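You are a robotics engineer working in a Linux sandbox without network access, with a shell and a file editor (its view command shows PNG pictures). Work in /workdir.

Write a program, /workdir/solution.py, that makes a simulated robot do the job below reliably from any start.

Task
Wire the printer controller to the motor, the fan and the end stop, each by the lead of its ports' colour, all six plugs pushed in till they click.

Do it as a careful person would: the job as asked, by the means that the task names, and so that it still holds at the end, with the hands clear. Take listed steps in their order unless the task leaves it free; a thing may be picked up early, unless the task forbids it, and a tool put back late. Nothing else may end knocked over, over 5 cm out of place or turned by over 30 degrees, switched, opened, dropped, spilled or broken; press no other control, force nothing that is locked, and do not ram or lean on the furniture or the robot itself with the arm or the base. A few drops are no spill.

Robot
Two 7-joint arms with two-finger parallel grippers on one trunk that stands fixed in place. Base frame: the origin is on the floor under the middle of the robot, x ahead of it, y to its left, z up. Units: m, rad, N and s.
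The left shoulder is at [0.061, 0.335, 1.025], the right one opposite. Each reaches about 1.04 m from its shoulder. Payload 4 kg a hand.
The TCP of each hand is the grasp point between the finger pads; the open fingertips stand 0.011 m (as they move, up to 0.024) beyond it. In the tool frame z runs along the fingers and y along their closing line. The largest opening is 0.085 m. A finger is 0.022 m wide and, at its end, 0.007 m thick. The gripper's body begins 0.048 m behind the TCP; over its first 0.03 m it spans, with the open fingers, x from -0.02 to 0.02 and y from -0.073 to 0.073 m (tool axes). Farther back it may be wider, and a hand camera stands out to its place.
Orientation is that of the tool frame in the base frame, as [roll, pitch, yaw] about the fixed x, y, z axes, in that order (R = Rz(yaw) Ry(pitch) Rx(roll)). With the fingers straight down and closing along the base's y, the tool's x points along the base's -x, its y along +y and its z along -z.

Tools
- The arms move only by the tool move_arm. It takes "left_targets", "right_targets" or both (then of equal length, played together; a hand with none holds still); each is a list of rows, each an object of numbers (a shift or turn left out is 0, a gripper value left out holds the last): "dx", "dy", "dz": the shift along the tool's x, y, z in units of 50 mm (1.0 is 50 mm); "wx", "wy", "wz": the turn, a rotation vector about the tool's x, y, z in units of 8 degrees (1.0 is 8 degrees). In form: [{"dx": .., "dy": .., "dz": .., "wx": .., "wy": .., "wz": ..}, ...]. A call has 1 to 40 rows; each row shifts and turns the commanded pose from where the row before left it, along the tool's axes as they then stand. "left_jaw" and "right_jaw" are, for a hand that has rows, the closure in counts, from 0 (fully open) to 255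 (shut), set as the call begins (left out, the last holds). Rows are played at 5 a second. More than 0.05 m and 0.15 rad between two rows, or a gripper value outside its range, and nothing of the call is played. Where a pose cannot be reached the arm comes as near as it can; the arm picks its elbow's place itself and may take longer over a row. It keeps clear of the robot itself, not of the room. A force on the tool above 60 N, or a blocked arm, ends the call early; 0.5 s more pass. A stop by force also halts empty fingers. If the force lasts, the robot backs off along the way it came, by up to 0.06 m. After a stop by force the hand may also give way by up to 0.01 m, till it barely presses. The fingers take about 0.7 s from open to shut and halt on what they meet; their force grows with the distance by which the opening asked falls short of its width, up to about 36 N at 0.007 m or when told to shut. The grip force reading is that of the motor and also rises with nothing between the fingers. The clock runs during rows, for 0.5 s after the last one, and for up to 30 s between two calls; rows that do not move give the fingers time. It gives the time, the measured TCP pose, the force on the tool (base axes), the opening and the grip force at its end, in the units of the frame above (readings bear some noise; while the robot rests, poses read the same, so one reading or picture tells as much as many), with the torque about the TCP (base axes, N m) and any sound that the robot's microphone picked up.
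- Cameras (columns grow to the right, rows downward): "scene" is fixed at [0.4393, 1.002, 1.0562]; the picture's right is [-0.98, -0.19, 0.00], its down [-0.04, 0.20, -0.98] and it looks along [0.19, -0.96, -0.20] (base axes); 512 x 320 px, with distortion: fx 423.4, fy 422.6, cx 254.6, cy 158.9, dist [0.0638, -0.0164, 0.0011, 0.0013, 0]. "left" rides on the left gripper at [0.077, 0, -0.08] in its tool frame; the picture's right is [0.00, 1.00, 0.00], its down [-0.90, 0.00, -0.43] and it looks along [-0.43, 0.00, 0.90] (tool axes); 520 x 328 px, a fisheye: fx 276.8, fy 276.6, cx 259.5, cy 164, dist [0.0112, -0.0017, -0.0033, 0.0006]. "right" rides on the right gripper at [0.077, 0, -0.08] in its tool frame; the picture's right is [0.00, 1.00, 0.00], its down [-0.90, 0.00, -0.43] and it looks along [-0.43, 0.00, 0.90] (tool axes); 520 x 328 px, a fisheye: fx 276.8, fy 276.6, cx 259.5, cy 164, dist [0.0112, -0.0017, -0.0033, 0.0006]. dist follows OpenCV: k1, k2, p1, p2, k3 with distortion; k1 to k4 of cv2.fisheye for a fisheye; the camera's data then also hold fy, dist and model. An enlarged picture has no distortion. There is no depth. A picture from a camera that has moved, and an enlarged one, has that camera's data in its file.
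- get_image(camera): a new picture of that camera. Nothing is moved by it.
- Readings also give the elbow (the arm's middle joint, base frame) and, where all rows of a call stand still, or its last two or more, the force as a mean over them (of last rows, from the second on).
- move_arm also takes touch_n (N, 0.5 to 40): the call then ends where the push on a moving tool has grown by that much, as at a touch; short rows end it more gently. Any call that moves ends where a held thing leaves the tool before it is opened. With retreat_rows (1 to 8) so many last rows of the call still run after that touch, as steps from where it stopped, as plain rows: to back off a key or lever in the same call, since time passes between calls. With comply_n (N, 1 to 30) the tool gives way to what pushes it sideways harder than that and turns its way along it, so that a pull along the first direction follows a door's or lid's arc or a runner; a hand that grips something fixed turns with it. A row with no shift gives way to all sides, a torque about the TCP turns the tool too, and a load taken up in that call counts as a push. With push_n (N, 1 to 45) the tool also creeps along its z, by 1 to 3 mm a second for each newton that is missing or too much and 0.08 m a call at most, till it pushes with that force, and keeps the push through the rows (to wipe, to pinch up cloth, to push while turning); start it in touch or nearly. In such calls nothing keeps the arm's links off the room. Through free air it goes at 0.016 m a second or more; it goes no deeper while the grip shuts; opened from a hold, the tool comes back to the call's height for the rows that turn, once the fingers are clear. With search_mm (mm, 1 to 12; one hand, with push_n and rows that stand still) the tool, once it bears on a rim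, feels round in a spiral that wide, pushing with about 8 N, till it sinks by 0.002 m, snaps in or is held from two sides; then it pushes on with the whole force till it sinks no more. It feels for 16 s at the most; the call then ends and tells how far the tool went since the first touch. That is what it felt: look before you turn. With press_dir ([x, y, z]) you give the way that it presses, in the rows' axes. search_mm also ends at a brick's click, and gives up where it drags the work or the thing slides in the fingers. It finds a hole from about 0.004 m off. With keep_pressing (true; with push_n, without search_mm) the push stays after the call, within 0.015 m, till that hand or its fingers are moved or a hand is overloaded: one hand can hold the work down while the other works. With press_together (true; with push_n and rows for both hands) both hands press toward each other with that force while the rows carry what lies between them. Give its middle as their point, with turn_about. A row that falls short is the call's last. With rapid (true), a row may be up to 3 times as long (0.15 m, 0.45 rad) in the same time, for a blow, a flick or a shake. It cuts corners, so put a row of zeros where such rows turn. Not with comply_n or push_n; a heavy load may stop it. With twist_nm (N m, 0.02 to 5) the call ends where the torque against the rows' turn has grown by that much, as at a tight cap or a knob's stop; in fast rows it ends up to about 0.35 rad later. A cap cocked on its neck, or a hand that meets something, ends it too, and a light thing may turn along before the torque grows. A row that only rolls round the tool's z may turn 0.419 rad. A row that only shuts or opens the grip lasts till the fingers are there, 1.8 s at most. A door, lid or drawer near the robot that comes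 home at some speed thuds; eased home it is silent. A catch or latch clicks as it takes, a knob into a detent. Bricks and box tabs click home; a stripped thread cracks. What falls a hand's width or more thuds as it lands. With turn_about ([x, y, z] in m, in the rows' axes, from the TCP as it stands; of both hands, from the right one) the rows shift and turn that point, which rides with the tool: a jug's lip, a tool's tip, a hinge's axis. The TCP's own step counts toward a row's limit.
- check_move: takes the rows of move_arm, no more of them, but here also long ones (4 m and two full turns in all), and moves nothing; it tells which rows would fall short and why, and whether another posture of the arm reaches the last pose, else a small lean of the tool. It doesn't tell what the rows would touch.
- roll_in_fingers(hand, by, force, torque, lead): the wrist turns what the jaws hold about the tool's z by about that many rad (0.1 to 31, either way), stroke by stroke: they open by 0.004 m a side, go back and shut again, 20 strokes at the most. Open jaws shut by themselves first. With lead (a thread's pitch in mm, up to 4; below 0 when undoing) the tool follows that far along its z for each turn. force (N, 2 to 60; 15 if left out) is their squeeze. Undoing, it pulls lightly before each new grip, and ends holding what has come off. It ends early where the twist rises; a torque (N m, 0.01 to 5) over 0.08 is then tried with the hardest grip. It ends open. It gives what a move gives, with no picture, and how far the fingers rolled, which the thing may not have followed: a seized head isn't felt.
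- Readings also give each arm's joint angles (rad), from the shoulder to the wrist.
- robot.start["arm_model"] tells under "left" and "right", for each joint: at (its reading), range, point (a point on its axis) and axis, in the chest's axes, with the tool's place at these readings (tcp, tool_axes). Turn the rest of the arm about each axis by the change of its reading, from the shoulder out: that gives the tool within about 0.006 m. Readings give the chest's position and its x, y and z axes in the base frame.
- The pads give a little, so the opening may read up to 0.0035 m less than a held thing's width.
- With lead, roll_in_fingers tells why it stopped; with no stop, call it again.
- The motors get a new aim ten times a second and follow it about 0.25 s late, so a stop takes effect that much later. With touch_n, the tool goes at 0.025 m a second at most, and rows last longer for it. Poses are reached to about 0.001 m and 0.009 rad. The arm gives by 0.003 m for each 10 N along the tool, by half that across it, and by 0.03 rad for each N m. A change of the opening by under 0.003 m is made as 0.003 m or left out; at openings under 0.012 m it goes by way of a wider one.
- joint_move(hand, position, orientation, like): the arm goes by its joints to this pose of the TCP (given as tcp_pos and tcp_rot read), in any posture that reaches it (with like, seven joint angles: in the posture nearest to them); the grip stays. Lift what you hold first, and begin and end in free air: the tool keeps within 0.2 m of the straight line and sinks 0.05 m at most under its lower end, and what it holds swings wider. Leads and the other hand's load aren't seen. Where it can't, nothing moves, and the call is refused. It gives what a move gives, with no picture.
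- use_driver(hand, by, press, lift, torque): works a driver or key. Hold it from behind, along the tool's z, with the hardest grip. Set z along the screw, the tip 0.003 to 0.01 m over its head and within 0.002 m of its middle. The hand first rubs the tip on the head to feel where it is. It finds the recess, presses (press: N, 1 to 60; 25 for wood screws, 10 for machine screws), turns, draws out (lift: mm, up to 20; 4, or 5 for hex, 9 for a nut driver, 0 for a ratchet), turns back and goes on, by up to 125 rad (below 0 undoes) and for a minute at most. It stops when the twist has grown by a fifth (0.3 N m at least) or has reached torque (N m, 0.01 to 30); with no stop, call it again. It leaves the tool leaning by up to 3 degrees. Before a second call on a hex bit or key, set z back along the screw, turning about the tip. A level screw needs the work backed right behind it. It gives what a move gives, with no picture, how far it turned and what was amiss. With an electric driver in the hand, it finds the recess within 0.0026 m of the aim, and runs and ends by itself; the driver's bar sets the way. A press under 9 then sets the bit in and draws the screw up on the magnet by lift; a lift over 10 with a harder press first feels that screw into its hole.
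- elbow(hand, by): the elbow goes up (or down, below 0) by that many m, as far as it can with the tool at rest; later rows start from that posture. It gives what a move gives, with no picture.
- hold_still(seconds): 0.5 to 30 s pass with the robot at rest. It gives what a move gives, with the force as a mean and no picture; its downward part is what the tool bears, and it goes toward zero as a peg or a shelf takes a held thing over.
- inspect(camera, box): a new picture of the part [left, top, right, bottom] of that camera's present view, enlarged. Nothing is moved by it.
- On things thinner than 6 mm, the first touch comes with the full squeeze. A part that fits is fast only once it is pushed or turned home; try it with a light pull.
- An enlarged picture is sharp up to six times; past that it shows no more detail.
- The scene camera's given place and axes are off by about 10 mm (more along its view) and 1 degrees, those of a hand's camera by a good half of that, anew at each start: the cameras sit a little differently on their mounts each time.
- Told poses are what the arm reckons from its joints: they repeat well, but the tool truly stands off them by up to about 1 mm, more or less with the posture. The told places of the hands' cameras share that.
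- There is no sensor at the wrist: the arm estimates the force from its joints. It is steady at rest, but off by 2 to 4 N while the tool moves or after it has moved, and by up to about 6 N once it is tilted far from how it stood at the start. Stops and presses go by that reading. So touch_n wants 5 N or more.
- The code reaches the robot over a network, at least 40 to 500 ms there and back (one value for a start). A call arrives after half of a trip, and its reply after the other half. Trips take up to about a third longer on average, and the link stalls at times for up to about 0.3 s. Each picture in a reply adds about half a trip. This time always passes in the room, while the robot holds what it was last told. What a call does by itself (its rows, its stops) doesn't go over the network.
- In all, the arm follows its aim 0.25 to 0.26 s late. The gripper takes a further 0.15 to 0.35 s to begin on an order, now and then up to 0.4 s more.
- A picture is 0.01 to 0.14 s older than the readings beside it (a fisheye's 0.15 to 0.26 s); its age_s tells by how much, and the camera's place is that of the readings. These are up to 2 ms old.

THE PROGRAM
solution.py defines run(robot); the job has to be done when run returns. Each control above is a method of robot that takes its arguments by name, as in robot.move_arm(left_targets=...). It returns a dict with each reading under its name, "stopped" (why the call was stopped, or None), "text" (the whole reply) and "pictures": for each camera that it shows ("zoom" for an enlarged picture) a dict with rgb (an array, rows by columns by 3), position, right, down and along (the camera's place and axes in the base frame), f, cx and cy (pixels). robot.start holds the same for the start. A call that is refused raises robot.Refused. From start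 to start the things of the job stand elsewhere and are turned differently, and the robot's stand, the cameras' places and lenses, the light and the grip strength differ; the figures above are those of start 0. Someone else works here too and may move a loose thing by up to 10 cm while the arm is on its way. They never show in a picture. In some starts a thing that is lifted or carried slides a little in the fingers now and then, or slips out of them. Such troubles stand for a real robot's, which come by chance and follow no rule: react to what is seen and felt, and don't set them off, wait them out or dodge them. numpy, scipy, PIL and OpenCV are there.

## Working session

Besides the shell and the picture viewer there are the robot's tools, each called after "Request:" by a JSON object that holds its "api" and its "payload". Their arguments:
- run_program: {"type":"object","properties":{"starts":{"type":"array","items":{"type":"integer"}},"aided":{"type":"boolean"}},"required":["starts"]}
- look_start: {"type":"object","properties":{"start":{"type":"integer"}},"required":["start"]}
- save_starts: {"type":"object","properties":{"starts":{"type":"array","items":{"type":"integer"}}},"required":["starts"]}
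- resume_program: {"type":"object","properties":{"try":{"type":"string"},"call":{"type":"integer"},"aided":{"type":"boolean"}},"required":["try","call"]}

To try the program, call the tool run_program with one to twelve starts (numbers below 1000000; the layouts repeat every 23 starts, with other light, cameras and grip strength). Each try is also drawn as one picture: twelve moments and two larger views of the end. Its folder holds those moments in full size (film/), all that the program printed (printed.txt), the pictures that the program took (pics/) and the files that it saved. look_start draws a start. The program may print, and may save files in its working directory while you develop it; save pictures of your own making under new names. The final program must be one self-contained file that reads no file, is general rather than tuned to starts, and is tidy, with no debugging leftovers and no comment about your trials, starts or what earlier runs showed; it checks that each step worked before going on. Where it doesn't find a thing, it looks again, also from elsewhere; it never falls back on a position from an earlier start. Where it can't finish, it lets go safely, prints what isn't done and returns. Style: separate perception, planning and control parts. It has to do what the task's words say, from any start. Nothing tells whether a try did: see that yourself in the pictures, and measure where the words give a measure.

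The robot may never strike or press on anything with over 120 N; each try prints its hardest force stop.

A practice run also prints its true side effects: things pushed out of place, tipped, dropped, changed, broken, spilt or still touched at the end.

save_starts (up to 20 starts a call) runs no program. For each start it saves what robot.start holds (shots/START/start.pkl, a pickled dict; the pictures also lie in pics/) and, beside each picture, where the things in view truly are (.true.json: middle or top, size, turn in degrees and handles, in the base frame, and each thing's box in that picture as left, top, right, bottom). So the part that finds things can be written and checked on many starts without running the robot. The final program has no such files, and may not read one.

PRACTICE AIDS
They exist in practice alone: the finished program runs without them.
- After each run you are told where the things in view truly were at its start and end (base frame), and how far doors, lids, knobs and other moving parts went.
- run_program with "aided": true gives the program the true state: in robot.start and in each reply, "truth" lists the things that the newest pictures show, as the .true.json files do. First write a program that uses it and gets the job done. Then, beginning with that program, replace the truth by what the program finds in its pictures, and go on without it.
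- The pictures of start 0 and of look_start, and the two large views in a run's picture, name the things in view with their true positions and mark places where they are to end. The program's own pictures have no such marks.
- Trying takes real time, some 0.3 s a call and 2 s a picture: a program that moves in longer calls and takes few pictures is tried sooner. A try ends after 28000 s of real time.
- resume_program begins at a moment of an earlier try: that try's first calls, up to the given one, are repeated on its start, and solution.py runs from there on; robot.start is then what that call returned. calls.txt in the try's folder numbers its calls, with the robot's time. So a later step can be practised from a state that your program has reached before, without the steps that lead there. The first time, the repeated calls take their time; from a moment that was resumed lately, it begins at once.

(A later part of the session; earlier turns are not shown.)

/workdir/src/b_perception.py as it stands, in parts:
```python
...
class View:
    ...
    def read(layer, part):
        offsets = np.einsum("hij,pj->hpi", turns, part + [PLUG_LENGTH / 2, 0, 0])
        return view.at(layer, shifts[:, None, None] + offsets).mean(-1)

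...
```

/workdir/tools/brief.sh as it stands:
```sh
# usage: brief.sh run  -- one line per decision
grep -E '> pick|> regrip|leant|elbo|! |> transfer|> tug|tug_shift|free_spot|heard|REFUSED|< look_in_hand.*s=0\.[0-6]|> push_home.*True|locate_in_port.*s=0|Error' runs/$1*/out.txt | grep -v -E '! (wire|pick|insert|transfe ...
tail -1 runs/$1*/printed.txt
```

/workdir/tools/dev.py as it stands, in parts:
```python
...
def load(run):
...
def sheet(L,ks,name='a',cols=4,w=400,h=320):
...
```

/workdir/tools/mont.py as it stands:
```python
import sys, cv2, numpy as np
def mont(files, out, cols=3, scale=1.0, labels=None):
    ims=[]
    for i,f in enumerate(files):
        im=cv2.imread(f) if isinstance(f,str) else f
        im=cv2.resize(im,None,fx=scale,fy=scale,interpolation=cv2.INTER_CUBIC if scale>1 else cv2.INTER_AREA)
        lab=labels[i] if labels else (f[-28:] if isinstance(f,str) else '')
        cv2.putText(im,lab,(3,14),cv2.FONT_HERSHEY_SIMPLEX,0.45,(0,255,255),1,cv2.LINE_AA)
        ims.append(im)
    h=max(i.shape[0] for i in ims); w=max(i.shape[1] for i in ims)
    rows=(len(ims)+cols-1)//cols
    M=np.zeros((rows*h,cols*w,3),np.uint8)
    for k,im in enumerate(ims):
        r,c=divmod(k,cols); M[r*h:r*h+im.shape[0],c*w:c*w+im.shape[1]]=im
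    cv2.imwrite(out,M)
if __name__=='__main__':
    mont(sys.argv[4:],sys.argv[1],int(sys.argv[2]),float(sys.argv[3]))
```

Request:
{"api": "run_program", "payload": {"starts": [26,52,76,100,125,149,173,198]}}

```text
start 26: the program ran to its end; ended at 579 s after 243 calls; force stops 0; side effects: none; picture: runs/017_start26/film.png
truly, at the start (base frame, m): blue lead middle [0.403, 0.186, 0.744]; blue plug middle [0.403, 0.293, 0.745], turned -29.0 degrees; blue plug middle [0.492, 0.245, 0.746], turned -27.0 degrees; red lead middle [0.494, 0.214, 0.743]; red plug middle [0.487, 0.32, 0.745], turned -24.0 degrees; red plug middle [0.578, 0.279, 0.745], turned -24.0 degrees; yellow lead middle [0.697, 0.143, 0.743]; yellow plug middle [0.651, 0.243, 0.745], turned -5.0 degrees; yellow plug middle [0.76, 0.233, 0.745], turned -5.0 degrees
truly, at the end (base frame, m): blue lead middle [0.533, 0.248, 0.761]; blue plug middle [0.46, 0.336, 0.774], turned 0.0 degrees; blue plug middle [0.57, 0.336, 0.774], turned 0.0 degrees; red lead middle [0.664, 0.256, 0.757]; red plug middle [0.62, 0.336, 0.773], turned 0.0 degrees; red plug middle [0.76, 0.336, 0.774], turned -2.0 degrees; yellow lead middle [0.753, 0.247, 0.757]; yellow plug middle [0.67, 0.336, 0.774], turned 0.0 degrees; yellow plug middle [0.835, 0.336, 0.774], turned -1.0 degrees; red stepper driver middle [0.95, 0.238, 0.751], turned -4.0 degrees; purple stepper driver middle [0.95, 0.298, 0.751], turned -9.0 degrees
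Setback: the fingers did not close on the red plug alone.
Done: all six plugs clicked and are seen to be home.

start 52: the program ran to its end; ended at 278 s after 115 calls; force stops 0; side effects: none; picture: runs/017_start52/film.png
truly, at the start (base frame, m): blue lead middle [0.491, 0.263, 0.742]; blue plug middle [0.561, 0.344, 0.745], turned -69.0 degrees; blue plug middle [0.597, 0.25, 0.746], turned -69.0 degrees; red lead middle [0.622, 0.231, 0.743]; red plug middle [0.702, 0.263, 0.745], turned -78.0 degrees; red plug middle [0.722, 0.165, 0.745], turned -79.0 degrees; yellow lead middle [0.62, 0.076, 0.743]; yellow plug middle [0.716, 0.13, 0.745], turned -91.0 degrees; yellow plug middle [0.714, 0.02, 0.745], turned -91.0 degrees; two way terminal block middle [0.558, -0.2, 0.75], turned -82.0 degrees; red stepper driver middle [0.638, -0.05, 0.751], turned -94.0 degrees; purple stepper driver middle [0.638, -0.105, 0.751], turned -78.0 degrees; four way terminal block middle [0.558, -0.26, 0.75], turned -96.0 degrees; purple stepper driver middle [0.698, -0.05, 0.751], turned -99.0 degrees
truly, at the end (base frame, m): blue lead middle [0.605, 0.392, 0.752]; blue plug middle [0.737, 0.44, 0.774], turned -90.0 degrees; blue plug middle [0.608, 0.255, 0.746], turned -154.0 degrees; red lead middle [0.635, 0.22, 0.751]; red plug middle [0.707, 0.263, 0.745], turned -79.0 degrees; red plug middle [0.736, 0.14, 0.774], turned -90.0 degrees; yellow lead middle [0.639, 0.154, 0.752]; yellow plug middle [0.737, 0.229, 0.774], turned -90.0 degrees; yellow plug middle [0.712, 0.036, 0.745], turned -127.0 degrees; red stepper driver middle [0.638, -0.05, 0.751], turned -94.0 degrees; purple stepper driver middle [0.698, -0.05, 0.751], turned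 -99.0 degrees; finned heat sink middle [0.558, -0.335, 0.748], turned -85.0 degrees; four way terminal block middle [0.558, -0.26, 0.75], turned -96.0 degrees; purple stepper driver middle [0.638, -0.105, 0.751], turned -78.0 degrees
Stopped: 0.4010286104531696 is not a number from -0.4 to 0.4.
Not done: the controller's blue port, the controller's red port, the end stop's yellow port.

start 76: the program ran to its end; ended at 487 s after 204 calls; force stops 0; side effects: none; picture: runs/017_start76/film.png
truly, at the start (base frame, m): blue lead middle [0.6, 0.398, 0.743]; blue plug middle [0.664, 0.468, 0.745], turned -60.0 degrees; blue plug middle [0.715, 0.381, 0.745], turned -60.0 degrees; red lead middle [0.55, 0.304, 0.743]; red plug middle [0.646, 0.352, 0.745], turned -91.0 degrees; red plug middle [0.644, 0.252, 0.745], turned -91.0 degrees; yellow lead middle [0.57, 0.007, 0.743]; yellow plug middle [0.619, 0.105, 0.745], turned -57.0 degrees; yellow plug middle [0.68, 0.013, 0.745], turned -57.0 degrees; two way terminal block middle [0.558, -0.2, 0.75], turned -82.0 degrees; red stepper driver middle [0.638, -0.05, 0.751], turned -94.0 degrees; purple stepper driver middle [0.638, -0.105, 0.751], turned -78.0 degrees; four way terminal block middle [0.558, -0.26, 0.75], turned -96.0 degrees; purple stepper driver middle [0.698, -0.05, 0.751], turned -99.0 degrees; purple stepper driver middle [0.698, -0.105, 0.751], turned -84.0 degrees
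truly, at the end (base frame, m): blue lead middle [0.648, 0.405, 0.758]; blue plug middle [0.736, 0.44, 0.774], turned -90.0 degrees; blue plug middle [0.737, 0.33, 0.774], turned -90.0 degrees; red lead middle [0.646, 0.209, 0.757]; red plug middle [0.737, 0.28, 0.774], turned -90.0 degrees; red plug middle [0.736, 0.14, 0.774], turned -90.0 degrees; yellow lead middle [0.647, 0.147, 0.759]; yellow plug middle [0.737, 0.229, 0.774], turned -90.0 degrees; yellow plug middle [0.736, 0.065, 0.774], turned -90.0 degrees; red stepper driver middle [0.638, -0.05, 0.751], turned -94.0 degrees; finned heat sink middle [0.558, -0.335, 0.748], turned -85.0 degrees; four way terminal block middle [0.558, -0.26, 0.75], turned -96.0 degrees; purple stepper driver middle [0.698, -0.05, 0.751], turned -99.0 degrees
Done: all six plugs clicked and are seen to be home.

start 100: the program ran to its end; ended at 593 s after 258 calls; force stops 0; side effects: none; picture: runs/017_start100/film.png
truly, at the start (base frame, m): blue lead middle [0.614, 0.077, 0.743]; blue plug middle [0.551, 0.163, 0.745], turned 8.0 degrees; blue plug middle [0.65, 0.177, 0.745], turned 8.0 degrees; red lead middle [0.593, 0.154, 0.749]; red plug middle [0.544, 0.249, 0.745], turned -3.0 degrees; red plug middle [0.644, 0.244, 0.746], turned -3.0 degrees; yellow lead middle [0.801, 0.171, 0.743]; yellow plug middle [0.731, 0.255, 0.745], turned 10.0 degrees; yellow plug middle [0.839, 0.274, 0.745], turned 10.0 degrees
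truly, at the end (base frame, m): blue lead middle [0.543, 0.205, 0.758]; blue plug middle [0.46, 0.286, 0.774], turned 1.0 degrees; blue plug middle [0.57, 0.286, 0.774], turned 0.0 degrees; red lead middle [0.678, 0.2, 0.76]; red plug middle [0.62, 0.286, 0.774], turned 0.0 degrees; red plug middle [0.759, 0.286, 0.774], turned -3.0 degrees; yellow lead middle [0.753, 0.197, 0.757]; yellow plug middle [0.67, 0.286, 0.774], turned 0.0 degrees; yellow plug middle [0.835, 0.286, 0.774], turned -1.0 degrees; red stepper driver middle [0.95, 0.188, 0.751], turned -4.0 degrees; purple stepper driver middle [0.95, 0.248, 0.751], turned -9.0 degrees
Done: all six plugs clicked and are seen to be home.

start 125: the program ran to its end; ended at 579 s after 233 calls; force stops 0; side effects: none; picture: runs/017_start125/film.png
truly, at the start (base frame, m): blue lead middle [0.525, 0.166, 0.743]; blue plug middle [0.448, 0.24, 0.745], turned 18.0 degrees; blue plug middle [0.543, 0.271, 0.745], turned 18.0 degrees; red lead middle [0.606, 0.162, 0.745]; red plug middle [0.595, 0.261, 0.746], turned -27.0 degrees; red plug middle [0.693, 0.235, 0.745], turned -28.0 degrees; yellow lead middle [0.862, 0.149, 0.743]; yellow plug middle [0.765, 0.202, 0.745], turned 31.0 degrees; yellow plug middle [0.859, 0.259, 0.745], turned 31.0 degrees
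truly, at the end (base frame, m): blue lead middle [0.515, 0.244, 0.758]; blue plug middle [0.46, 0.336, 0.774], turned 0.0 degrees; blue plug middle [0.57, 0.336, 0.774], turned 0.0 degrees; red lead middle [0.69, 0.246, 0.758]; red plug middle [0.62, 0.336, 0.774], turned 0.0 degrees; red plug middle [0.76, 0.336, 0.774], turned 0.0 degrees; yellow lead middle [0.752, 0.247, 0.756]; yellow plug middle [0.67, 0.336, 0.774], turned 1.0 degrees; yellow plug middle [0.835, 0.336, 0.774], turned -1.0 degrees; red stepper driver middle [0.95, 0.238, 0.751], turned -4.0 degrees; purple stepper driver middle [0.95, 0.298, 0.751], turned -9.0 degrees
Done: all six plugs clicked and are seen to be home.

start 149: the program ran to its end; ended at 439 s after 200 calls; force stops 0; side effects: none; picture: runs/017_start149/film.png
truly, at the start (base frame, m): blue lead middle [0.589, 0.507, 0.743]; blue plug middle [0.694, 0.489, 0.745], turned -128.0 degrees; blue plug middle [0.633, 0.409, 0.745], turned -128.0 degrees; red lead middle [0.624, 0.187, 0.743]; red plug middle [0.683, 0.276, 0.745], turned -62.0 degrees; red plug middle [0.73, 0.187, 0.745], turned -62.0 degrees; yellow lead middle [0.605, 0.055, 0.743]; yellow plug middle [0.702, 0.107, 0.745], turned -92.0 degrees; yellow plug middle [0.699, -0.003, 0.745], turned -92.0 degrees; two way terminal block middle [0.558, -0.2, 0.75], turned -82.0 degrees; red stepper driver middle [0.638, -0.05, 0.751], turned -94.0 degrees; purple stepper driver middle [0.638, -0.105, 0.751], turned -78.0 degrees; four way terminal block middle [0.558, -0.26, 0.75], turned -96.0 degrees; purple stepper driver middle [0.698, -0.05, 0.751], turned -99.0 degrees
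truly, at the end (base frame, m): blue lead middle [0.644, 0.385, 0.757]; blue plug middle [0.737, 0.44, 0.774], turned -90.0 degrees; blue plug middle [0.736, 0.33, 0.774], turned -90.0 degrees; red lead middle [0.646, 0.21, 0.757]; red plug middle [0.736, 0.28, 0.774], turned -90.0 degrees; red plug middle [0.736, 0.14, 0.774], turned -90.0 degrees; yellow lead middle [0.647, 0.147, 0.759]; yellow plug middle [0.736, 0.229, 0.774], turned -90.0 degrees; yellow plug middle [0.736, 0.064, 0.774], turned -90.0 degrees; red stepper driver middle [0.638, -0.05, 0.751], turned -94.0 degrees; finned heat sink middle [0.558, -0.335, 0.748], turned -85.0 degrees; purple stepper driver middle [0.698, -0.05, 0.751], turned -99.0 degrees; four way terminal block middle [0.558, -0.26, 0.75], turned -96.0 degrees
Done: all six plugs clicked and are seen to be home.

start 173: the program ran to its end; ended at 922 s after 410 calls; force stops 0; side effects: none; picture: runs/017_start173/film.png
truly, at the start (base frame, m): blue lead middle [0.603, 0.35, 0.744]; blue plug middle [0.644, 0.448, 0.746], turned -54.0 degrees; blue plug middle [0.717, 0.358, 0.745], turned -60.0 degrees; red lead middle [0.594, 0.344, 0.743]; red plug middle [0.686, 0.397, 0.745], turned -87.0 degrees; red plug middle [0.691, 0.298, 0.745], turned -86.0 degrees; yellow lead middle [0.624, 0.066, 0.743]; yellow plug middle [0.703, 0.142, 0.745], turned -76.0 degrees; yellow plug middle [0.73, 0.036, 0.745], turned -76.0 degrees; two way terminal block middle [0.558, -0.2, 0.75], turned -82.0 degrees; red stepper driver middle [0.638, -0.05, 0.751], turned -94.0 degrees; purple stepper driver middle [0.638, -0.105, 0.751], turned -78.0 degrees; four way terminal block middle [0.558, -0.26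, 0.75], turned -96.0 degrees; purple stepper driver middle [0.698, -0.05, 0.751], turned -99.0 degrees; purple stepper driver middle [0.698, -0.105, 0.751], turned -84.0 degrees
truly, at the end (base frame, m): blue lead middle [0.644, 0.38, 0.759]; blue plug middle [0.737, 0.44, 0.774], turned -90.0 degrees; blue plug middle [0.737, 0.33, 0.774], turned -90.0 degrees; red lead middle [0.654, 0.294, 0.761]; red plug middle [0.732, 0.269, 0.754], turned -101.0 degrees; red plug middle [0.736, 0.28, 0.774], turned -90.0 degrees; yellow lead middle [0.623, 0.22, 0.751]; yellow plug middle [0.737, 0.23, 0.774], turned -90.0 degrees; yellow plug middle [0.673, 0.125, 0.745], turned -124.0 degrees; red stepper driver middle [0.638, -0.05, 0.751], turned -94.0 degrees; finned heat sink middle [0.558, -0.335, 0.748], turned -85.0 degrees; purple stepper driver middle [0.698, -0.05, 0.751], turned -99.0 degrees; four way terminal block middle [0.558, -0.26, 0.75], turned -96.0 degrees
Setback: the red lead did not come up freely.
Setback: the fingers came down on something.
Setback: the red plug was not found on a close look.
Setback: the red plug was not found on a close look.
Setback: the red plug was not found on a close look.
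Setback: the red plug was not found on a close look.
Setback: the red plug was not found on a close look.
Setback: the red plug was not found on a close look.
Setback: the red plug was not found on a close look.
Setback: the red plug was not found on a close look.
Setback: the red plug was not found on a close look.
Not done: the fan's red port, the end stop's yellow port.

start 198: the program ran to its end; ended at 519 s after 226 calls; force stops 0; side effects: none; picture: runs/017_start198/film.png
truly, at the start (base frame, m): blue lead middle [0.604, 0.504, 0.743]; blue plug middle [0.706, 0.535, 0.745], turned -101.0 degrees; blue plug middle [0.687, 0.437, 0.745], turned -101.0 degrees; red lead middle [0.585, 0.247, 0.743]; red plug middle [0.66, 0.322, 0.745], turned -73.0 degrees; red plug middle [0.689, 0.226, 0.745], turned -73.0 degrees; yellow lead middle [0.618, 0.093, 0.743]; yellow plug middle [0.727, 0.111, 0.745], turned -111.0 degrees; yellow plug middle [0.688, 0.008, 0.745], turned -111.0 degrees; finned heat sink middle [0.558, -0.335, 0.748], turned -85.0 degrees; four way terminal block middle [0.558, -0.26, 0.75], turned -96.0 degrees; two way terminal block middle [0.558, -0.2, 0.75], turned -82.0 degrees
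truly, at the end (base frame, m): blue lead middle [0.644, 0.385, 0.759]; blue plug middle [0.736, 0.44, 0.775], turned -90.0 degrees; blue plug middle [0.736, 0.33, 0.774], turned -91.0 degrees; red lead middle [0.646, 0.21, 0.757]; red plug middle [0.737, 0.28, 0.774], turned -90.0 degrees; red plug middle [0.737, 0.14, 0.774], turned -90.0 degrees; yellow lead middle [0.647, 0.147, 0.759]; yellow plug middle [0.737, 0.229, 0.774], turned -90.0 degrees; yellow plug middle [0.736, 0.065, 0.774], turned -90.0 degrees; red stepper driver middle [0.638, -0.05, 0.751], turned -94.0 degrees; finned heat sink middle [0.558, -0.335, 0.748], turned -85.0 degrees; four way terminal block middle [0.558, -0.26, 0.75], turned -96.0 degrees; purple stepper driver middle [0.698, -0.05, 0.751], turned -99.0 degrees
Done: all six plugs clicked and are seen to be home.
```

```bash
cd /workdir && sh tools/brief.sh 017_start173 170 | grep -v -E 'elbo|locate_in_port' | head -90; cat tools/dev.py; cat tools/devtail.py
```

```text
> pick( (blue <[653.64 454.47  35.6]> s=0.83) (back 16.5 lean 12 roll 0 gap 5.0 h 1) cost 0.00 stretch 0.531
#55 t136 move 15 {'touch_n': 30.099664212312316} <[727.3 440.2 796. ] [-179.8 11.2 -179.8]> F [-26.6, -4.7, 5.9] o 17.8 heard: snap
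> pick( (blue <[729.49 362.85  14.6]> s=0.89) (back 16.5 lean 12 roll 0 gap 5.0 h 1) cost 0.00 stretch 0.589
#82 t202 T21 <[726.2 329.8 795.8] [ 179.8 11.8 -180. ]> F [-1.7, -1.5, -0.1] o 17.8 heard: snap STOP
> pick( (red <[698.05 397.29  2.8]> s=0.96) (back 16.5 lean 12 roll 0 gap 5.0 h 1) cost 0.00 stretch 0.558
#108 t269 T21 <[728. 279.8 796.3] [ 179.8 11.6 -179.9]> F [-3.9, -1.1, 1.3] o 12.9 heard: snap STOP
> pick( (yellow <[714.66 144.83  13.5]> s=0.93) (back 16.5 lean 12 roll 0 gap 5.0 h 1) cost 0.00 stretch 0.609
#134 t333 T21 <[727.3 229.7 796.6] [179.9 11.2 179.9]> F [1.0, -2.3, -0.7] o 15.7 heard: snap STOP
> pick( (red <[699.03 300.07  30.]> s=0.90) (back 16.5 lean 18 roll 0 gap 5.0 h 1) cost 0.48 stretch 0.545
< look_in_hand (red <[-17.97 -0.24 29.5 ] [180. -18.1 180. ]> s=0.20)
! lift Setback('the red lead did not come up freely')
! pick Setback('the red lead did not come up freely')
= free_spot() -> <[698.41 191.91  0.1]> 0.2s
#152 t383 T10 <[673.6 192.4 814.7] [-180. 18.3 -179.9]> F [-2.7, -1.4, 0.7] o 2.4 heard: pop
= free_spot() -> <[698.42 181.91  0.1]> 0.7s
> pick( (red <[704.18 188.48 746.81] [ 5.1 -0.4 -39.7]> s=0.95) (back 16.5 lean 6 roll 0 gap 2.5 h 1) cost 0.89 stretch 0.601
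! lower_onto Setback('the fingers came down on something')
> pick( (red <[703.99 188.63  -40.]> s=0.95) (back 16.5 lean 12 roll 0 gap 2.5 h 1) cost 1.50 stretch 0.587
#205 t503 T21 <[727.7 279.9 796.8] [-179.9 11.1 179.8]> F [-2.0, -2.3, 0.7] o 12.9 heard: snap STOP
! look_closely Setback('the red plug was not found on a close look')
! look_closely Setback('the red plug was not found on a close look')
! look_closely Setback('the red plug was not found on a close look')
! look_closely Setback('the red plug was not found on a close look')
! look_closely Setback('the red plug was not found on a close look')
! look_closely Setback('the red plug was not found on a close look')
! look_closely Setback('the red plug was not found on a close look')
! look_closely Setback('the red plug was not found on a close look')
! look_closely Setback('the red plug was not found on a close look')
Not done: the fan's red port, the end stop's yellow port.
import sys, glob, json, pickle, os
sys.path.insert(0,'/workdir/tools')
from mont import mont
exec(''.join(open(f).read() for f in sorted(glob.glob('/workdir/src/*.py'))))
np.set_printoptions(precision=2,suppress=True,linewidth=160)
def overlay(view,plug,reach=0.5e-3,zoom=1):
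    im=np.ascontiguousarray(view.rgb[...,::-1].astype(np.uint8))
    pts,edge,n,clear=plug_edges(view,plug.colour,plug.pose,reach)
    for p,e,c in zip(view.project(plug.pose(pts)),edge,clear):
        cv2.circle(im,tuple((e*16).astype(int)),24,(0,255,0) if c else (255,0,255),-1,cv2.LINE_AA,4)
        cv2.circle(im,tuple((p*16).astype(int)),12,(0,0,0),-1,cv2.LINE_AA,4)
    return im
def fmt(pose): 
    v=pose.vector(); return f"{v[:3]*1000} {np.degrees(v[3:])}"
def load(run):
    d=glob.glob(f'/workdir/runs/{run}*')[0]; L={}
    for e in pickle.load(open(d+'/log.pkl','rb')):
        e['view']=View(e['picture'],Pose.from_vector(e['mount'])); e['hand']=Pose.from_vector(e['tcp'])
        if e['row']:
            r=Row({k:Pose.from_vector(v) for k,v in e['row'][0].items()})
            for p,f in zip(r.ports,e['row'][1]): p.filled=f
            e['row']=r
        L[e['call']]=e
    return L
def bgr(view): return np.ascontiguousarray(view.rgb[...,::-1].astype(np.uint8))
def eul(pose): return f"{pose.p*1000} {Rotation.from_matrix(pose.R).as_euler('xyz',degrees=True)}"
def sheet(L,ks,name='a',cols=4,w=400,h=320):
    ims=[]
    for k in ks:
        im=bgr(L[k]['view']) if not isinstance(k,np.ndarray) else k
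        s=min(w/im.shape[1],h/im.shape[0]); im=cv2.resize(im,None,fx=s,fy=s,interpolation=cv2.INTER_AREA)
        im=cv2.copyMakeBorder(im,0,h-im.shape[0],0,w-im.shape[1],cv2.BORDER_CONSTANT)
        if not isinstance(k,np.ndarray): cv2.putText(im,str(k),(5,20),0,0.7,(0,0,255),2)
        ims.append(im)
    while len(ims)%cols: ims.append(ims[0]*0)
    cv2.imwrite(f'/workdir/view/{name}.png',np.vstack([np.hstack(ims[i:i+cols]) for i in range(0,len(ims),cols)]))


# ======== development tracing (not part of the final program)
import pickle as _pickle, traceback as _tb, time as _time, functools as _ft
np.set_printoptions(precision=2, suppress=True, linewidth=200)
_out = None
_depth = [0]
_n = [0]
def _say(*a):
    global _out
    if _out is None: _out = open('out.txt', 'w')
    print('  ' * _depth[0], *a, file=_out, flush=True)
def _f(x):
    if isinstance(x, Pose):
        e = Rotation.from_matrix(x.R).as_euler('xyz', degrees=True)
        return f"<{x.p*1000} {e.round(1)}>"
    if isinstance(x, Plug): return f"Plug({x.colour} {_f(x.pose)} s={x.score:.2f})"
    if isinstance(x, Port): return f"{x.box}/{x.colour}"
    if isinstance(x, Style): return f"Style(back {x.back/MM:.1f} lean {x.lean/DEG:.0f} roll {x.roll/DEG:.0f} gap {x.gap/MM:.1f} h {x.height/MM:.0f})"
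    if isinstance(x, Grip): return f"Grip({_f(x.style)} cost {x.cost:.2f} stretch {stretch(x.hand):.3f} {_f(x.hand)})"
    if isinstance(x, Row): return 'Row' if _quiet[0] else 'Row ' + ' '.join(f"{k}{_f(v)}" for k, v in x.boxes.items())
    if isinstance(x, View): return f'V{getattr(x,"n","")}'
    if isinstance(x, (Job, Arm, Surroundings)): return ''
    if isinstance(x, (list, tuple)): return '[' + ', '.join(_f(y) for y in x) + ']' if len(x) < 13 else f'[{len(x)} items]'
    if isinstance(x, np.ndarray): return str((x * 1000).round(2)) if x.size < 30 else 'array'
    if isinstance(x, float): return f"{x:.4f}"
    return str(x)[:80]
_quiet = [False]
def _trace(owner, name, args=True):
    f = getattr(owner, name) if owner else globals()[name]
    @_ft.wraps(f)
    def g(*a, **k):
        _quiet[0] = True
        head = name + '(' + (' '.join(_f(x) for x in a) + ' ' + ' '.join(f'{q}={_f(v)}' for q, v in k.items()) if args else '') + ')'
        _quiet[0] = False
        if owner: _say('>', head)
        _depth[0] += 1
        t = _time.process_time()
        try: r = f(*a, **k)
        except Exception as e:
            _depth[0] -= 1; _say('!', name, repr(e)); raise
        _depth[0] -= 1
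        if not owner and name == 'plug_grip' and not a[3]: return r
        if not owner: _say('=', head, '->', _f(r), f'{_time.process_time()-t:.1f}s')
        elif r is not None: _say('<', name, _f(r))
        return r
    if owner: setattr(owner, name, g)
    else: globals()[name] = g
for _name in [n for n in vars(Job) if callable(vars(Job)[n]) and not n.startswith('_') and n not in ('look_from', 'look_with', 'report', 'travel', 'work', 'finish', 'step')]: _trace(Job, _name)
for _name in ('find_controller', 'find_row', 'calibrate', 'find_plugs', 'plug_grip', 'locate_loose', 'locate_released', 'cable_grip', 'free_spot', 'next_plug', 'locate_in_port', 'tug_shift'):
    if _name in globals(): _trace(None, _name, _name in ('locate_in_port',))
_log = []
class _Spy:
    def __init__(s, robot): s._r = robot; s.start = robot.start; s.Refused = robot.Refused; s.calls = 0; s.last = robot.start
    def __getattr__(s, name):
        f = getattr(s._r, name)
        def g(**k):
            s.calls += 1
            try: r = f(**k)
            except Exception as e:
                _say('REFUSED', name, e); raise
            if name in ('get_image', 'inspect'):
                _n[0] = s.calls
                _log.append(dict(call=s.calls, picture=list(r['pictures'].values())[0], tcp=tcp(s.last, 'left').vector(), opening=s.last['left_opening'],
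                                 mount=_job[0].arm.mount.vector(), row=_row()))
                _say(f'#{s.calls}', name, k.get('box', ''))
                return r
            s.last = r
            extra = [l[:170] for l in r['text'].split('\n') if not l.startswith(('right', 'chest', 'left_', 'clock', 'left joints'))]
            opts = {q: (np.round(v, 2).tolist() if q == 'press_dir' else v) for q, v in k.items() if q not in ('left_targets', 'right_targets', 'position', 'orientation', 'like')}
            _say(f'#{s.calls}', f"t{r['clock']:.0f}", name[:4], len(k.get('left_targets', [])), opts or '', _f(tcp(r, 'left')), 'F', r['left_force'], 'o', round(r['left_opening'] * 1000, 1),
                 'q', np.round(r['left_joint angles'], 1).tolist(), 'e', np.round(r['left_elbow'], 2).tolist(), *extra)
            return r
        return g
_job = [None]
def _row():
    row = _job[0].row
    return row and (dict((k, v.vector()) for k, v in row.boxes.items()), [p.filled for p in row.ports])
_init = Job.__init__
def _init2(self, robot):
    _job[0] = self; _init(self, robot)
Job.__init__ = _init2
_vinit = View.__init__
def _vinit2(self, *a, **k):
    _vinit(self, *a, **k); self.n = _n[0]
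View.__init__ = _vinit2
_run = run
def run(robot):
    try:
        (globals().get('experiment') or _run)(_Spy(robot))
    except Exception:
        _say(_tb.format_exc()); print(_tb.format_exc()[-600:])
    finally:
        _pickle.dump(_log, open('log.pkl', 'wb'))
```

View /workdir/runs/017_start173/film.png

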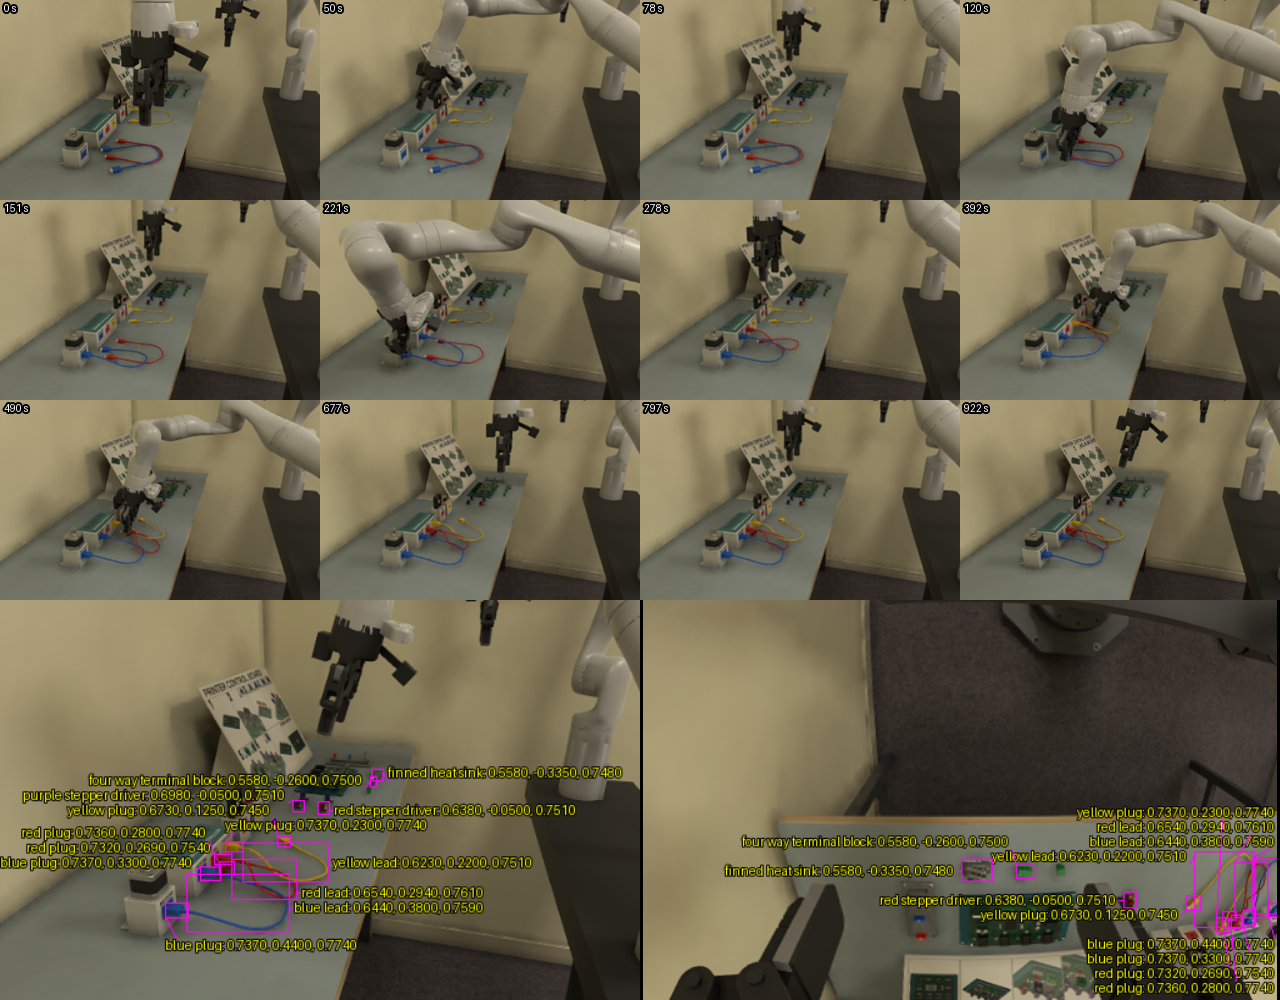

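```bash
cd /workdir && grep -n -E '#1(3[5-9]|[4-9][0-9])|#2[0-2][0-9]|^ *[>=<!]' runs/017_start173/out.txt | sed -n '/#135/,/#226/p' | grep -v -E 'elbo|find_plugs' | sed -E 's/ q \[[^]]*\] e \[[^]]*\]//' | cut -c1-200 | head -150; python3 -c "
exec(open('tools/dev.py').read())
L=load('017_start173'); print(list(L))
ks=[k for k in L if 110<k<225]
print(ks); sheet(L,ks[:24],cols=6,w=320,h=260)"
```

```text
264:     #135 t335 move 6 {'left_jaw': 178} <[727.3 229.7 796.6] [179.9  11.2 179.9]> F [1.3, -2.5, -0.8] o 25.2
265:     #136 t338 move 6  <[719.9 230.2 835.6] [179.9  11.2 179.9]> F [-0.3, -1.4, -0.1] o 25.2
266: > check_ports( [] )
267: > survey( )
268:   #137 t342 move 12 {'left_jaw': 0} <[ 625.6  131.  1010.6] [-179.8    0.  -179.9]> F [0.2, -2.0, 2.8] o 85.1
269:   #138 inspect [112, 10, 410, 205]
272: < survey [Plug(red <[698.83 301.4  746.15] [ 0.  0. 30.]> s=0.96), Plug(yellow <[734.52  42.78 746.15] [  0.   0. -25.]> s=1.00)]
273: = next_plug() -> [Plug(red <[698.83 301.4  746.15] [ 0.  0. 30.]> s=0.96), fan/red] 0.4s
274: > look_closely( Plug(red <[698.83 301.4  746.15] [ 0.  0. 30.]> s=0.96) )
275:   #139 t347 move 14 {'left_jaw': 0} <[710.1 371.6 859. ] [-145.2    2.7  177. ]> F [1.3, -1.4, 2.7] o 85.1
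276:   #140 inspect [186, 40, 315, 177]
277:   #141 t352 move 17 {'left_jaw': 0} <[711.2 219.4 858. ] [ 145.8    3.2 -176.8]> F [-0.4, -3.4, -0.1] o 85.1
278:   #142 inspect [201, 39, 327, 182]
279:   #143 t355 move 11 {'left_jaw': 0} <[724.4 294.8 879.2] [-179.9   -5.3 -179.8]> F [0.0, -1.3, -0.1] o 85.1
280:   #144 inspect [186, 36, 327, 182]
282:   = locate_loose() -> Plug(red <[699.03 300.07 746.15] [ 0. -0. 30.]> s=0.90) 1.8s
283: < look_closely Plug(red <[699.03 300.07 746.15] [ 0. -0. 30.]> s=0.90)
284: = plug_grip() -> Grip(Style(back 16.5 lean 18 roll 0 gap 5.0 h 1) cost 0.48 stretch 0.545 <[678.63 288.29 767.88] [ 180.   18. -150.]>) 0.2s
285: > pick( Plug(red <[699.03 300.07 746.15] [ 0. -0. 30.]> s=0.90) Grip(Style(back 16.5 lean 18 roll 0 gap 5.0 h 1) cost 0.48 stretch 0.545 <[678.63 288.29 767.88] [ 180.   18. -150.]>) )
286:   > lower_onto( Grip(Style(back 16.5 lean 18 roll 0 gap 5.0 h 1) cost 0.48 stretch 0.545 <[678.63 288.29 767.88] [ 180.   18. -150.]>) )
287:     #145 t362 move 11 {'left_jaw': 186} <[668.7 282.8 805.5] [ 179.9   18.3 -150.3]> F [-1.4, -1.1, -0.7] o 22.7
288:     #146 t365 move 10 {'touch_n': 8} <[673.5 285.3 784.7] [-179.8   18.2 -149.9]> F [0.5, -2.5, 1.8] o 22.7
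289:     #147 t367 move 4 {'touch_n': 8} <[674.9 286.6 779.8] [-179.9   17.7 -149.9]> F [-0.3, -1.1, 0.9] o 22.7
290:     #148 t369 move 7 {'touch_n': 6} <[679.7 287.5 768.3] [ 179.7   18.  -150.2]> F [1.7, -3.2, 1.6] o 22.7
291:   > close_on( Plug(red <[699.03 300.07 746.15] [ 0. -0. 30.]> s=0.90) Grip(Style(back 16.5 lean 18 roll 0 gap 5.0 h 1) cost 0.48 stretch 0.545 <[678.63 288.29 767.88] [ 180.   18. -150.]>) )
292:     #149 t372 move 6 {'left_jaw': 255} <[678.8 288.1 768.6] [ 179.7   18.1 -150.2]> F [0.6, -2.1, 2.6] o 13.3
293:   > look_in_hand( [3, 1, 0.0200, 0.0200, 0.0200, 0.0200] )
294:     #150 inspect [217, 179, 305, 267]
295:   < look_in_hand Plug(red <[-17.97  -0.24  29.5 ] [180.  -18.1 180. ]> s=0.20)
296:   > lift( )
297:     #151 t375 move 5 {'touch_n': 12} <[666.2 277.7 794. ] [ 179.9   18.3 -150.5]> F [3.9, -2.9, -1.5] o 2.4 stopped in row 3 (left hand): the force on the tool changed by as much as was asked; th
298:   ! lift Setback('the red lead did not come up freely')
299: ! pick Setback('the red lead did not come up freely')
300: > recover( )
301:   > bring_down( to_stay=True)
302:     = free_spot() -> <[698.41 191.91 746.15] [0.  0.  0.1]> 0.2s
303:     #152 t383 move 11 {'touch_n': 10} <[673.6 192.4 814.7] [-180.    18.3 -179.9]> F [-2.7, -1.4, 0.7] o 2.4 heard: pop
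304:     #153 get_image 
305:     = free_spot() -> <[698.42 181.91 746.15] [0.  0.  0.1]> 0.7s
306:     #154 t387 move 8 {'touch_n': 10} <[675.6 181.4 789. ] [-179.9   17.8 -179.9]> F [0.3, -0.8, 0.1] o 2.4
307:     > lower_load( )
308:       #155 t390 move 9 {'touch_n': 7} <[675.2 181.2 769.5] [-179.9   17.8 -179.9]> F [-0.5, -1.8, 2.3] o 2.4
309:   < bring_down <[698.42 181.91 746.15] [0.  0.  0.1]>
310:   > let_go( )
311:     #156 t392 move 6 {'left_jaw': 217} <[675.2 181.1 769.9] [-179.9   17.8 -179.9]> F [0.8, -1.2, 1.5] o 12.3
312:     #157 t394 move 6  <[662.4 181.3 807.7] [-179.9   17.8 -179.9]> F [0.5, -2.2, -0.2] o 12.3
313: > check_ports( [controller/red, fan/red] )
314:   #158 t397 move 9 {'left_jaw': 0} <[758.7 277.9 882.1] [-179.7    2.2 -179.8]> F [-1.4, -1.4, 0.5] o 85.1
315:   #159 inspect [218, 66, 306, 154]
316:   = locate_in_port(V159 controller/red ) -> None 0.0s
317:   #160 t400 move 10 {'left_jaw': 0} <[741.2 271.7 884. ] [179.8  10.1 150. ]> F [1.1, -2.7, -0.6] o 85.1
318:   #161 inspect [216, 64, 304, 152]
319:   = locate_in_port(V161 controller/red ) -> None 0.0s
320:   #162 t405 move 15 {'left_jaw': 0} <[741.3 284.  884.5] [ 179.8   10.  -150.1]> F [-1.1, -2.1, 0.4] o 85.1
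321:   #163 inspect [218, 66, 306, 154]
322:   = locate_in_port(V163 controller/red ) -> None 0.0s
323:   #164 t408 move 10 {'left_jaw': 0} <[746.3 141.3 901.3] [-178.6    4.5 -179.8]> F [0.0, -1.3, -0.3] o 85.1
324:   #165 inspect [217, 68, 305, 156]
325:   = locate_in_port(V165 fan/red ) -> None 0.0s
326: > survey( )
327:   #166 t412 move 10 {'left_jaw': 0} <[ 625.1  130.6 1010.5] [-179.9    0.3  180. ]> F [-0.2, -0.7, -1.0] o 85.1
328:   #167 inspect [111, 9, 409, 205]
331: < survey [Plug(red <[705.83 188.33 746.15] [  0.   0. -40.]> s=1.00), Plug(red <[677.76 176.26 746.15] [  0.   0. -75.]> s=0.96), Plug(yellow <[734.08  42.93 746.15] [  0.   0. -30.]> s=1.00)]
332: = next_plug() -> [Plug(red <[705.83 188.33 746.15] [  0.   0. -40.]> s=1.00), controller/red] 0.4s
333: > look_closely( Plug(red <[705.83 188.33 746.15] [  0.   0. -40.]> s=1.00) )
334:   #168 t416 move 12 {'left_jaw': 0} <[724.5 283.2 871.5] [-144.6   -2.3  177.3]> F [1.2, -0.3, 2.5] o 85.1
335:   #169 inspect [199, 45, 322, 176]
336:   #170 t421 move 16 {'left_jaw': 0} <[702.8 124.1 862.8] [ 148.6   10.6 -177. ]> F [1.1, -1.3, -1.1] o 85.1
337:   #171 inspect [205, 41, 340, 180]
338:   #172 t425 move 11 {'left_jaw': 0} <[725.9 196.1 881.6] [-179.4   -2.  -179.9]> F [-1.4, -2.6, 2.2] o 85.1
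339:   #173 inspect [194, 37, 341, 182]
341:   = locate_loose() -> Plug(red <[704.18 188.48 746.81] [  5.1  -0.4 -39.7]> s=0.95) 1.1s
342: < look_closely Plug(red <[704.18 188.48 746.81] [  5.1  -0.4 -39.7]> s=0.95)
343: = plug_grip() -> Grip(Style(back 16.5 lean 6 roll 0 gap 2.5 h 1) cost 0.89 stretch 0.601 <[688.4  199.07 768.1 ] [174.8   6.4 139.8]>) 0.2s
344: > pick( Plug(red <[704.18 188.48 746.81] [  5.1  -0.4 -39.7]> s=0.95) Grip(Style(back 16.5 lean 6 roll 0 gap 2.5 h 1) cost 0.89 stretch 0.601 <[688.4  199.07 768.1 ] [174.8   6.4 139.8]>) )
345:   > lower_onto( Grip(Style(back 16.5 lean 6 roll 0 gap 2.5 h 1) cost 0.89 stretch 0.601 <[688.4  199.07 768.1 ] [174.8   6.4 139.8]>) )
346:     #174 t431 move 12 {'left_jaw': 201} <[682.4 198.8 806.7] [175.    6.  139.8]> F [-1.4, -1.5, -1.4] o 17.8
347:     #175 t434 move 10 {'touch_n': 8} <[685.9 199.2 786.2] [174.9   6.5 139.9]> F [0.5, 0.1, 0.8] o 17.8
348:     #176 t436 move 5 {'touch_n': 8} <[686.6 199.9 780.2] [174.9   6.4 139.9]> F [-1.5, -1.4, 1.4] o 17.5
349:     #177 t438 move 7 {'touch_n': 6} <[687.4 199.2 777. ] [175.    6.4 139.9]> F [-0.6, -1.7, 1.8] o 17.8 stopped in row 5 (left hand): the force on the tool changed by as much as was asked; the c
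350:   ! lower_onto Setback('the fingers came down on something')
351: ! pick Setback('the fingers came down on something')
352: > recover( )
353:   > let_go( )
354:     #178 t440 move 6 {'left_jaw': 171} <[687.4 199.3 776.8] [175.    6.4 139.9]> F [-0.1, -1.7, 1.6] o 27.6
355:     #179 t442 move 6  <[681.8 198.8 816.1] [175.    6.4 139.9]> F [-0.3, -0.9, -0.2] o 28.0
356: > check_ports( [controller/red, fan/red] )
357:   #180 t445 move 12 {'left_jaw': 0} <[758.  277.9 882.4] [179.8   2.3 179.9]> F [0.6, -0.7, -0.9] o 85.1
358:   #181 inspect [216, 66, 304, 154]
359:   = locate_in_port(V181 controller/red ) -> None 0.0s
360:   #182 t449 move 9 {'left_jaw': 0} <[746.  141.5 901.6] [-178.4    4.4 -179.9]> F [2.0, -1.3, 0.0] o 85.1
361:   #183 inspect [218, 68, 306, 156]
362:   = locate_in_port(V183 fan/red ) -> None 0.0s
363: > survey( )
364:   #184 t452 move 10 {'left_jaw': 0} <[ 625.5  130.4 1010.1] [ 179.9    0.2 -179.7]> F [-0.4, -0.3, -0.4] o 85.1
365:   #185 inspect [111, 10, 409, 205]
368: < survey [Plug(red <[702.83 189.83 746.15] [  0.   0. -40.]> s=1.00), Plug(red <[676.26 170.76 746.15] [  0.   0. -75.]> s=1.00), Plug(yellow <[733.08  42.93 746.15] [  0.   0. -30.]> s=1.00)]
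369: = next_plug() -> [Plug(red <[702.83 189.83 746.15] [  0.   0. -40.]> s=1.00), controller/red] 0.3s
370: > look_closely( Plug(red <[702.83 189.83 746.15] [  0.   0. -40.]> s=1.00) )
371:   #186 t457 move 12 {'left_jaw': 0} <[721.8 283.9 872.5] [-144.3   -2.2  177. ]> F [-0.2, -0.7, 1.5] o 85.1
372:   #187 inspect [201, 45, 324, 176]
373:   #188 t461 move 16 {'left_jaw': 0} <[700.4 125.8 861.8] [ 148.5   10.9 -176.9]> F [0.4, -1.0, -1.6] o 85.1
374:   #189 inspect [205, 40, 341, 180]
375:   #190 t465 move 11 {'left_jaw': 0} <[725.4 196.5 879.6] [-179.5   -3.2 -179.9]> F [0.7, -2.1, 2.0] o 85.1
376:   #191 inspect [195, 36, 342, 183]
378:   = locate_loose() -> Plug(red <[703.99 188.63 746.15] [  0.  -0. -40.]> s=0.95) 0.2s
379: < look_closely Plug(red <[703.99 188.63 746.15] [  0.  -0. -40.]> s=0.95)
380: = plug_grip() -> Grip(Style(back 16.5 lean 12 roll 0 gap 2.5 h 1) cost 1.50 stretch 0.587 <[687.89 202.15 767.41] [180.  12. 140.]>) 0.3s
381: > pick( Plug(red <[703.99 188.63 746.15] [  0.  -0. -40.]> s=0.95) Grip(Style(back 16.5 lean 12 roll 0 gap 2.5 h 1) cost 1.50 stretch 0.587 <[687.89 202.15 767.41] [180.  12. 140.]>) )
382:   > lower_onto( Grip(Style(back 16.5 lean 12 roll 0 gap 2.5 h 1) cost 1.50 stretch 0.587 <[687.89 202.15 767.41] [180.  12. 140.]>) )
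383:     #192 t470 move 12 {'left_jaw': 201} <[681.3 207.8 806.1] [-179.8   12.   140.1]> F [1.0, -1.9, 0.1] o 17.5
384:     #193 t473 move 10 {'touch_n': 8} <[685.  204.5 785. ] [179.7  11.9 139.7]> F [1.7, -0.7, 0.6] o 17.5
385:     #194 t475 move 4 {'touch_n': 8} <[686.  203.4 779.3] [179.7  11.9 139.7]> F [-1.0, -1.8, 1.5] o 17.5
386:     #195 t477 move 7 {'touch_n': 6} <[687.3 202.6 767.7] [-179.6   12.   140.3]> F [0.6, -0.5, 1.2] o 17.5
387:   > close_on( Plug(red <[703.99 188.63 746.15] [  0.  -0. -40.]> s=0.95) Grip(Style(back 16.5 lean 12 roll 0 gap 2.5 h 1) cost 1.50 stretch 0.587 <[687.89 202.15 767.41] [180.  12. 140.]>) )
388:     #196 t480 move 6 {'left_jaw': 255} <[687.4 202.5 767.9] [-179.6   12.   140.3]> F [0.4, -0.5, 1.4] o 12.9
389:   > look_in_hand( [3, 1, 0.0200, 0.0200, 0.0200, 0.0200] )
390:     #197 inspect [217, 184, 305, 272]
391:   < look_in_hand Plug(red <[-16.4    0.03  25.71] [-180.  -12. -180.]> s=1.00)
392:   > lift( )
393:     #198 t484 move 5 {'touch_n': 12} <[672.4 215.6 811.1] [-179.6   12.   140.3]> F [0.2, -1.3, -1.3] o 12.9
394: > holds_well( controller/red )
395: < holds_well True
396: > holds_well( controller/red )
397: < holds_well True
398: > insert( controller/red )
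399:   #199 t490 move 12 {'touch_n': 10} <[671.6 278.8 796.2] [ 180.    12.  -179.9]> F [1.8, -2.3, -0.5] o 13.3
400:   > check_hold( controller/red )
401:     > look_in_hand( [3, 1, 3, 0.3000, 8, 0.3000] )
402:       #200 inspect [217, 183, 305, 271]
403:     < look_in_hand Plug(red <[-15.94  -0.53  25.61] [-179.9  -12.5 -179.9]> s=1.00)
404:   > push_home( controller/red feel=False)
405:     #201 t493 move 5 {'touch_n': 12} <[701.5 280.2 796.3] [ 180.    12.  -179.9]> F [0.3, -2.3, -0.4] o 13.3
406:     #202 t495 move 4 {'touch_n': 8} <[707.4 279.5 796.8] [ 180.    12.  -179.9]> F [-1.2, -1.4, 0.4] o 12.9
407:     #203 t497 move 4 {'touch_n': 8} <[711.9 279.  796.3] [ 180.    12.  -179.9]> F [1.1, -2.5, 0.3] o 12.9
408:     #204 t498 move 4 {'touch_n': 8} <[716.2 279.5 796.6] [ 180.    12.  -179.9]> F [-0.9, -2.9, -0.9] o 12.9
409:     #205 t503 move 21 {'touch_n': 21} <[727.7 279.9 796.8] [-179.9   11.1  179.8]> F [-2.0, -2.3, 0.7] o 12.9 heard: snap stopped in row 19 (left hand): the force on the tool changed by as much a
410:   < push_home True
411:   > let_go( )
412:     #206 t506 move 6 {'left_jaw': 186} <[728.5 280.1 796.7] [179.9  11.6 179.8]> F [-1.1, -1.3, 1.1] o 22.7
413:     #207 t508 move 7  <[720.3 279.8 836. ] [179.9  11.6 179.8]> F [0.3, -0.3, 0.0] o 22.7
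414: > check_ports( [] )
415: > survey( )
416:   #208 t512 move 12 {'left_jaw': 0} <[ 623.9  371.6 1010. ] [-179.6    0.3  179.8]> F [-0.3, -1.5, 0.3] o 84.7
417:   #209 inspect [112, 9, 410, 206]
420:   #210 t516 move 13 {'left_jaw': 0} <[ 626.9  129.9 1010.1] [ 179.8   -0.3 -179.5]> F [0.2, 1.0, 2.2] o 84.7
421:   #211 inspect [112, 11, 409, 205]
424:   #212 t521 move 17 {'left_jaw': 0} <[ 691.4  509.8 1010.6] [179.9   1.  179.9]> F [1.1, -1.6, -1.2] o 84.7
425:   #213 inspect [110, 9, 410, 204]
428:   #214 t527 move 21 {'left_jaw': 0} <[ 666.2    6.3 1006.5] [-176.9    6.3 -179.7]> F [0.1, -0.6, 0.8] o 84.7
[7, 9, 11, 13, 15, 17, 19, 21, 23, 25, 27, 29, 31, 33, 35, 38, 40, 46, 49, 60, 62, 64, 66, 68, 74, 77, 86, 88, 90, 92, 94, 100, 103, 112, 114, 116, 118, 120, 126, 129, 138, 140, 142, 144, 150, 153, 159, 161, 163, 165, 167, 169, 171, 173, 181, 183, 185, 187, 189, 191, 197, 200, 209, 211, 213, 215, 217, 219, 221, 223, 225, 228, 230, 232, 234, 236, 238, 240, 242, 244, 246, 248, 251, 253, 255, 257, 259, 261, 263, 265, 267, 270, 272, 275, 277, 279, 281, 283, 285, 287, 289, 291, 293, 295, 298, 300, 302, 304, 306, 308, 310, 312, 314, 317, 319, 322, 324, 326, 328, 330, 332, 334, 336, 338, 340, 342, 345, 347, 349, 351, 353, 356, 358, 361, 363, 365, 367, 369, 371, 373, 375, 377, 379, 381, 384, 386, 388, 390, 392, 394, 396, 398, 400, 402, 404, 407, 409]
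[112, 114, 116, 118, 120, 126, 129, 138, 140, 142, 144, 150, 153, 159, 161, 163, 165, 167, 169, 171, 173, 181, 183, 185, 187, 189, 191, 197, 200, 209, 211, 213, 215, 217, 219, 221, 223]
```

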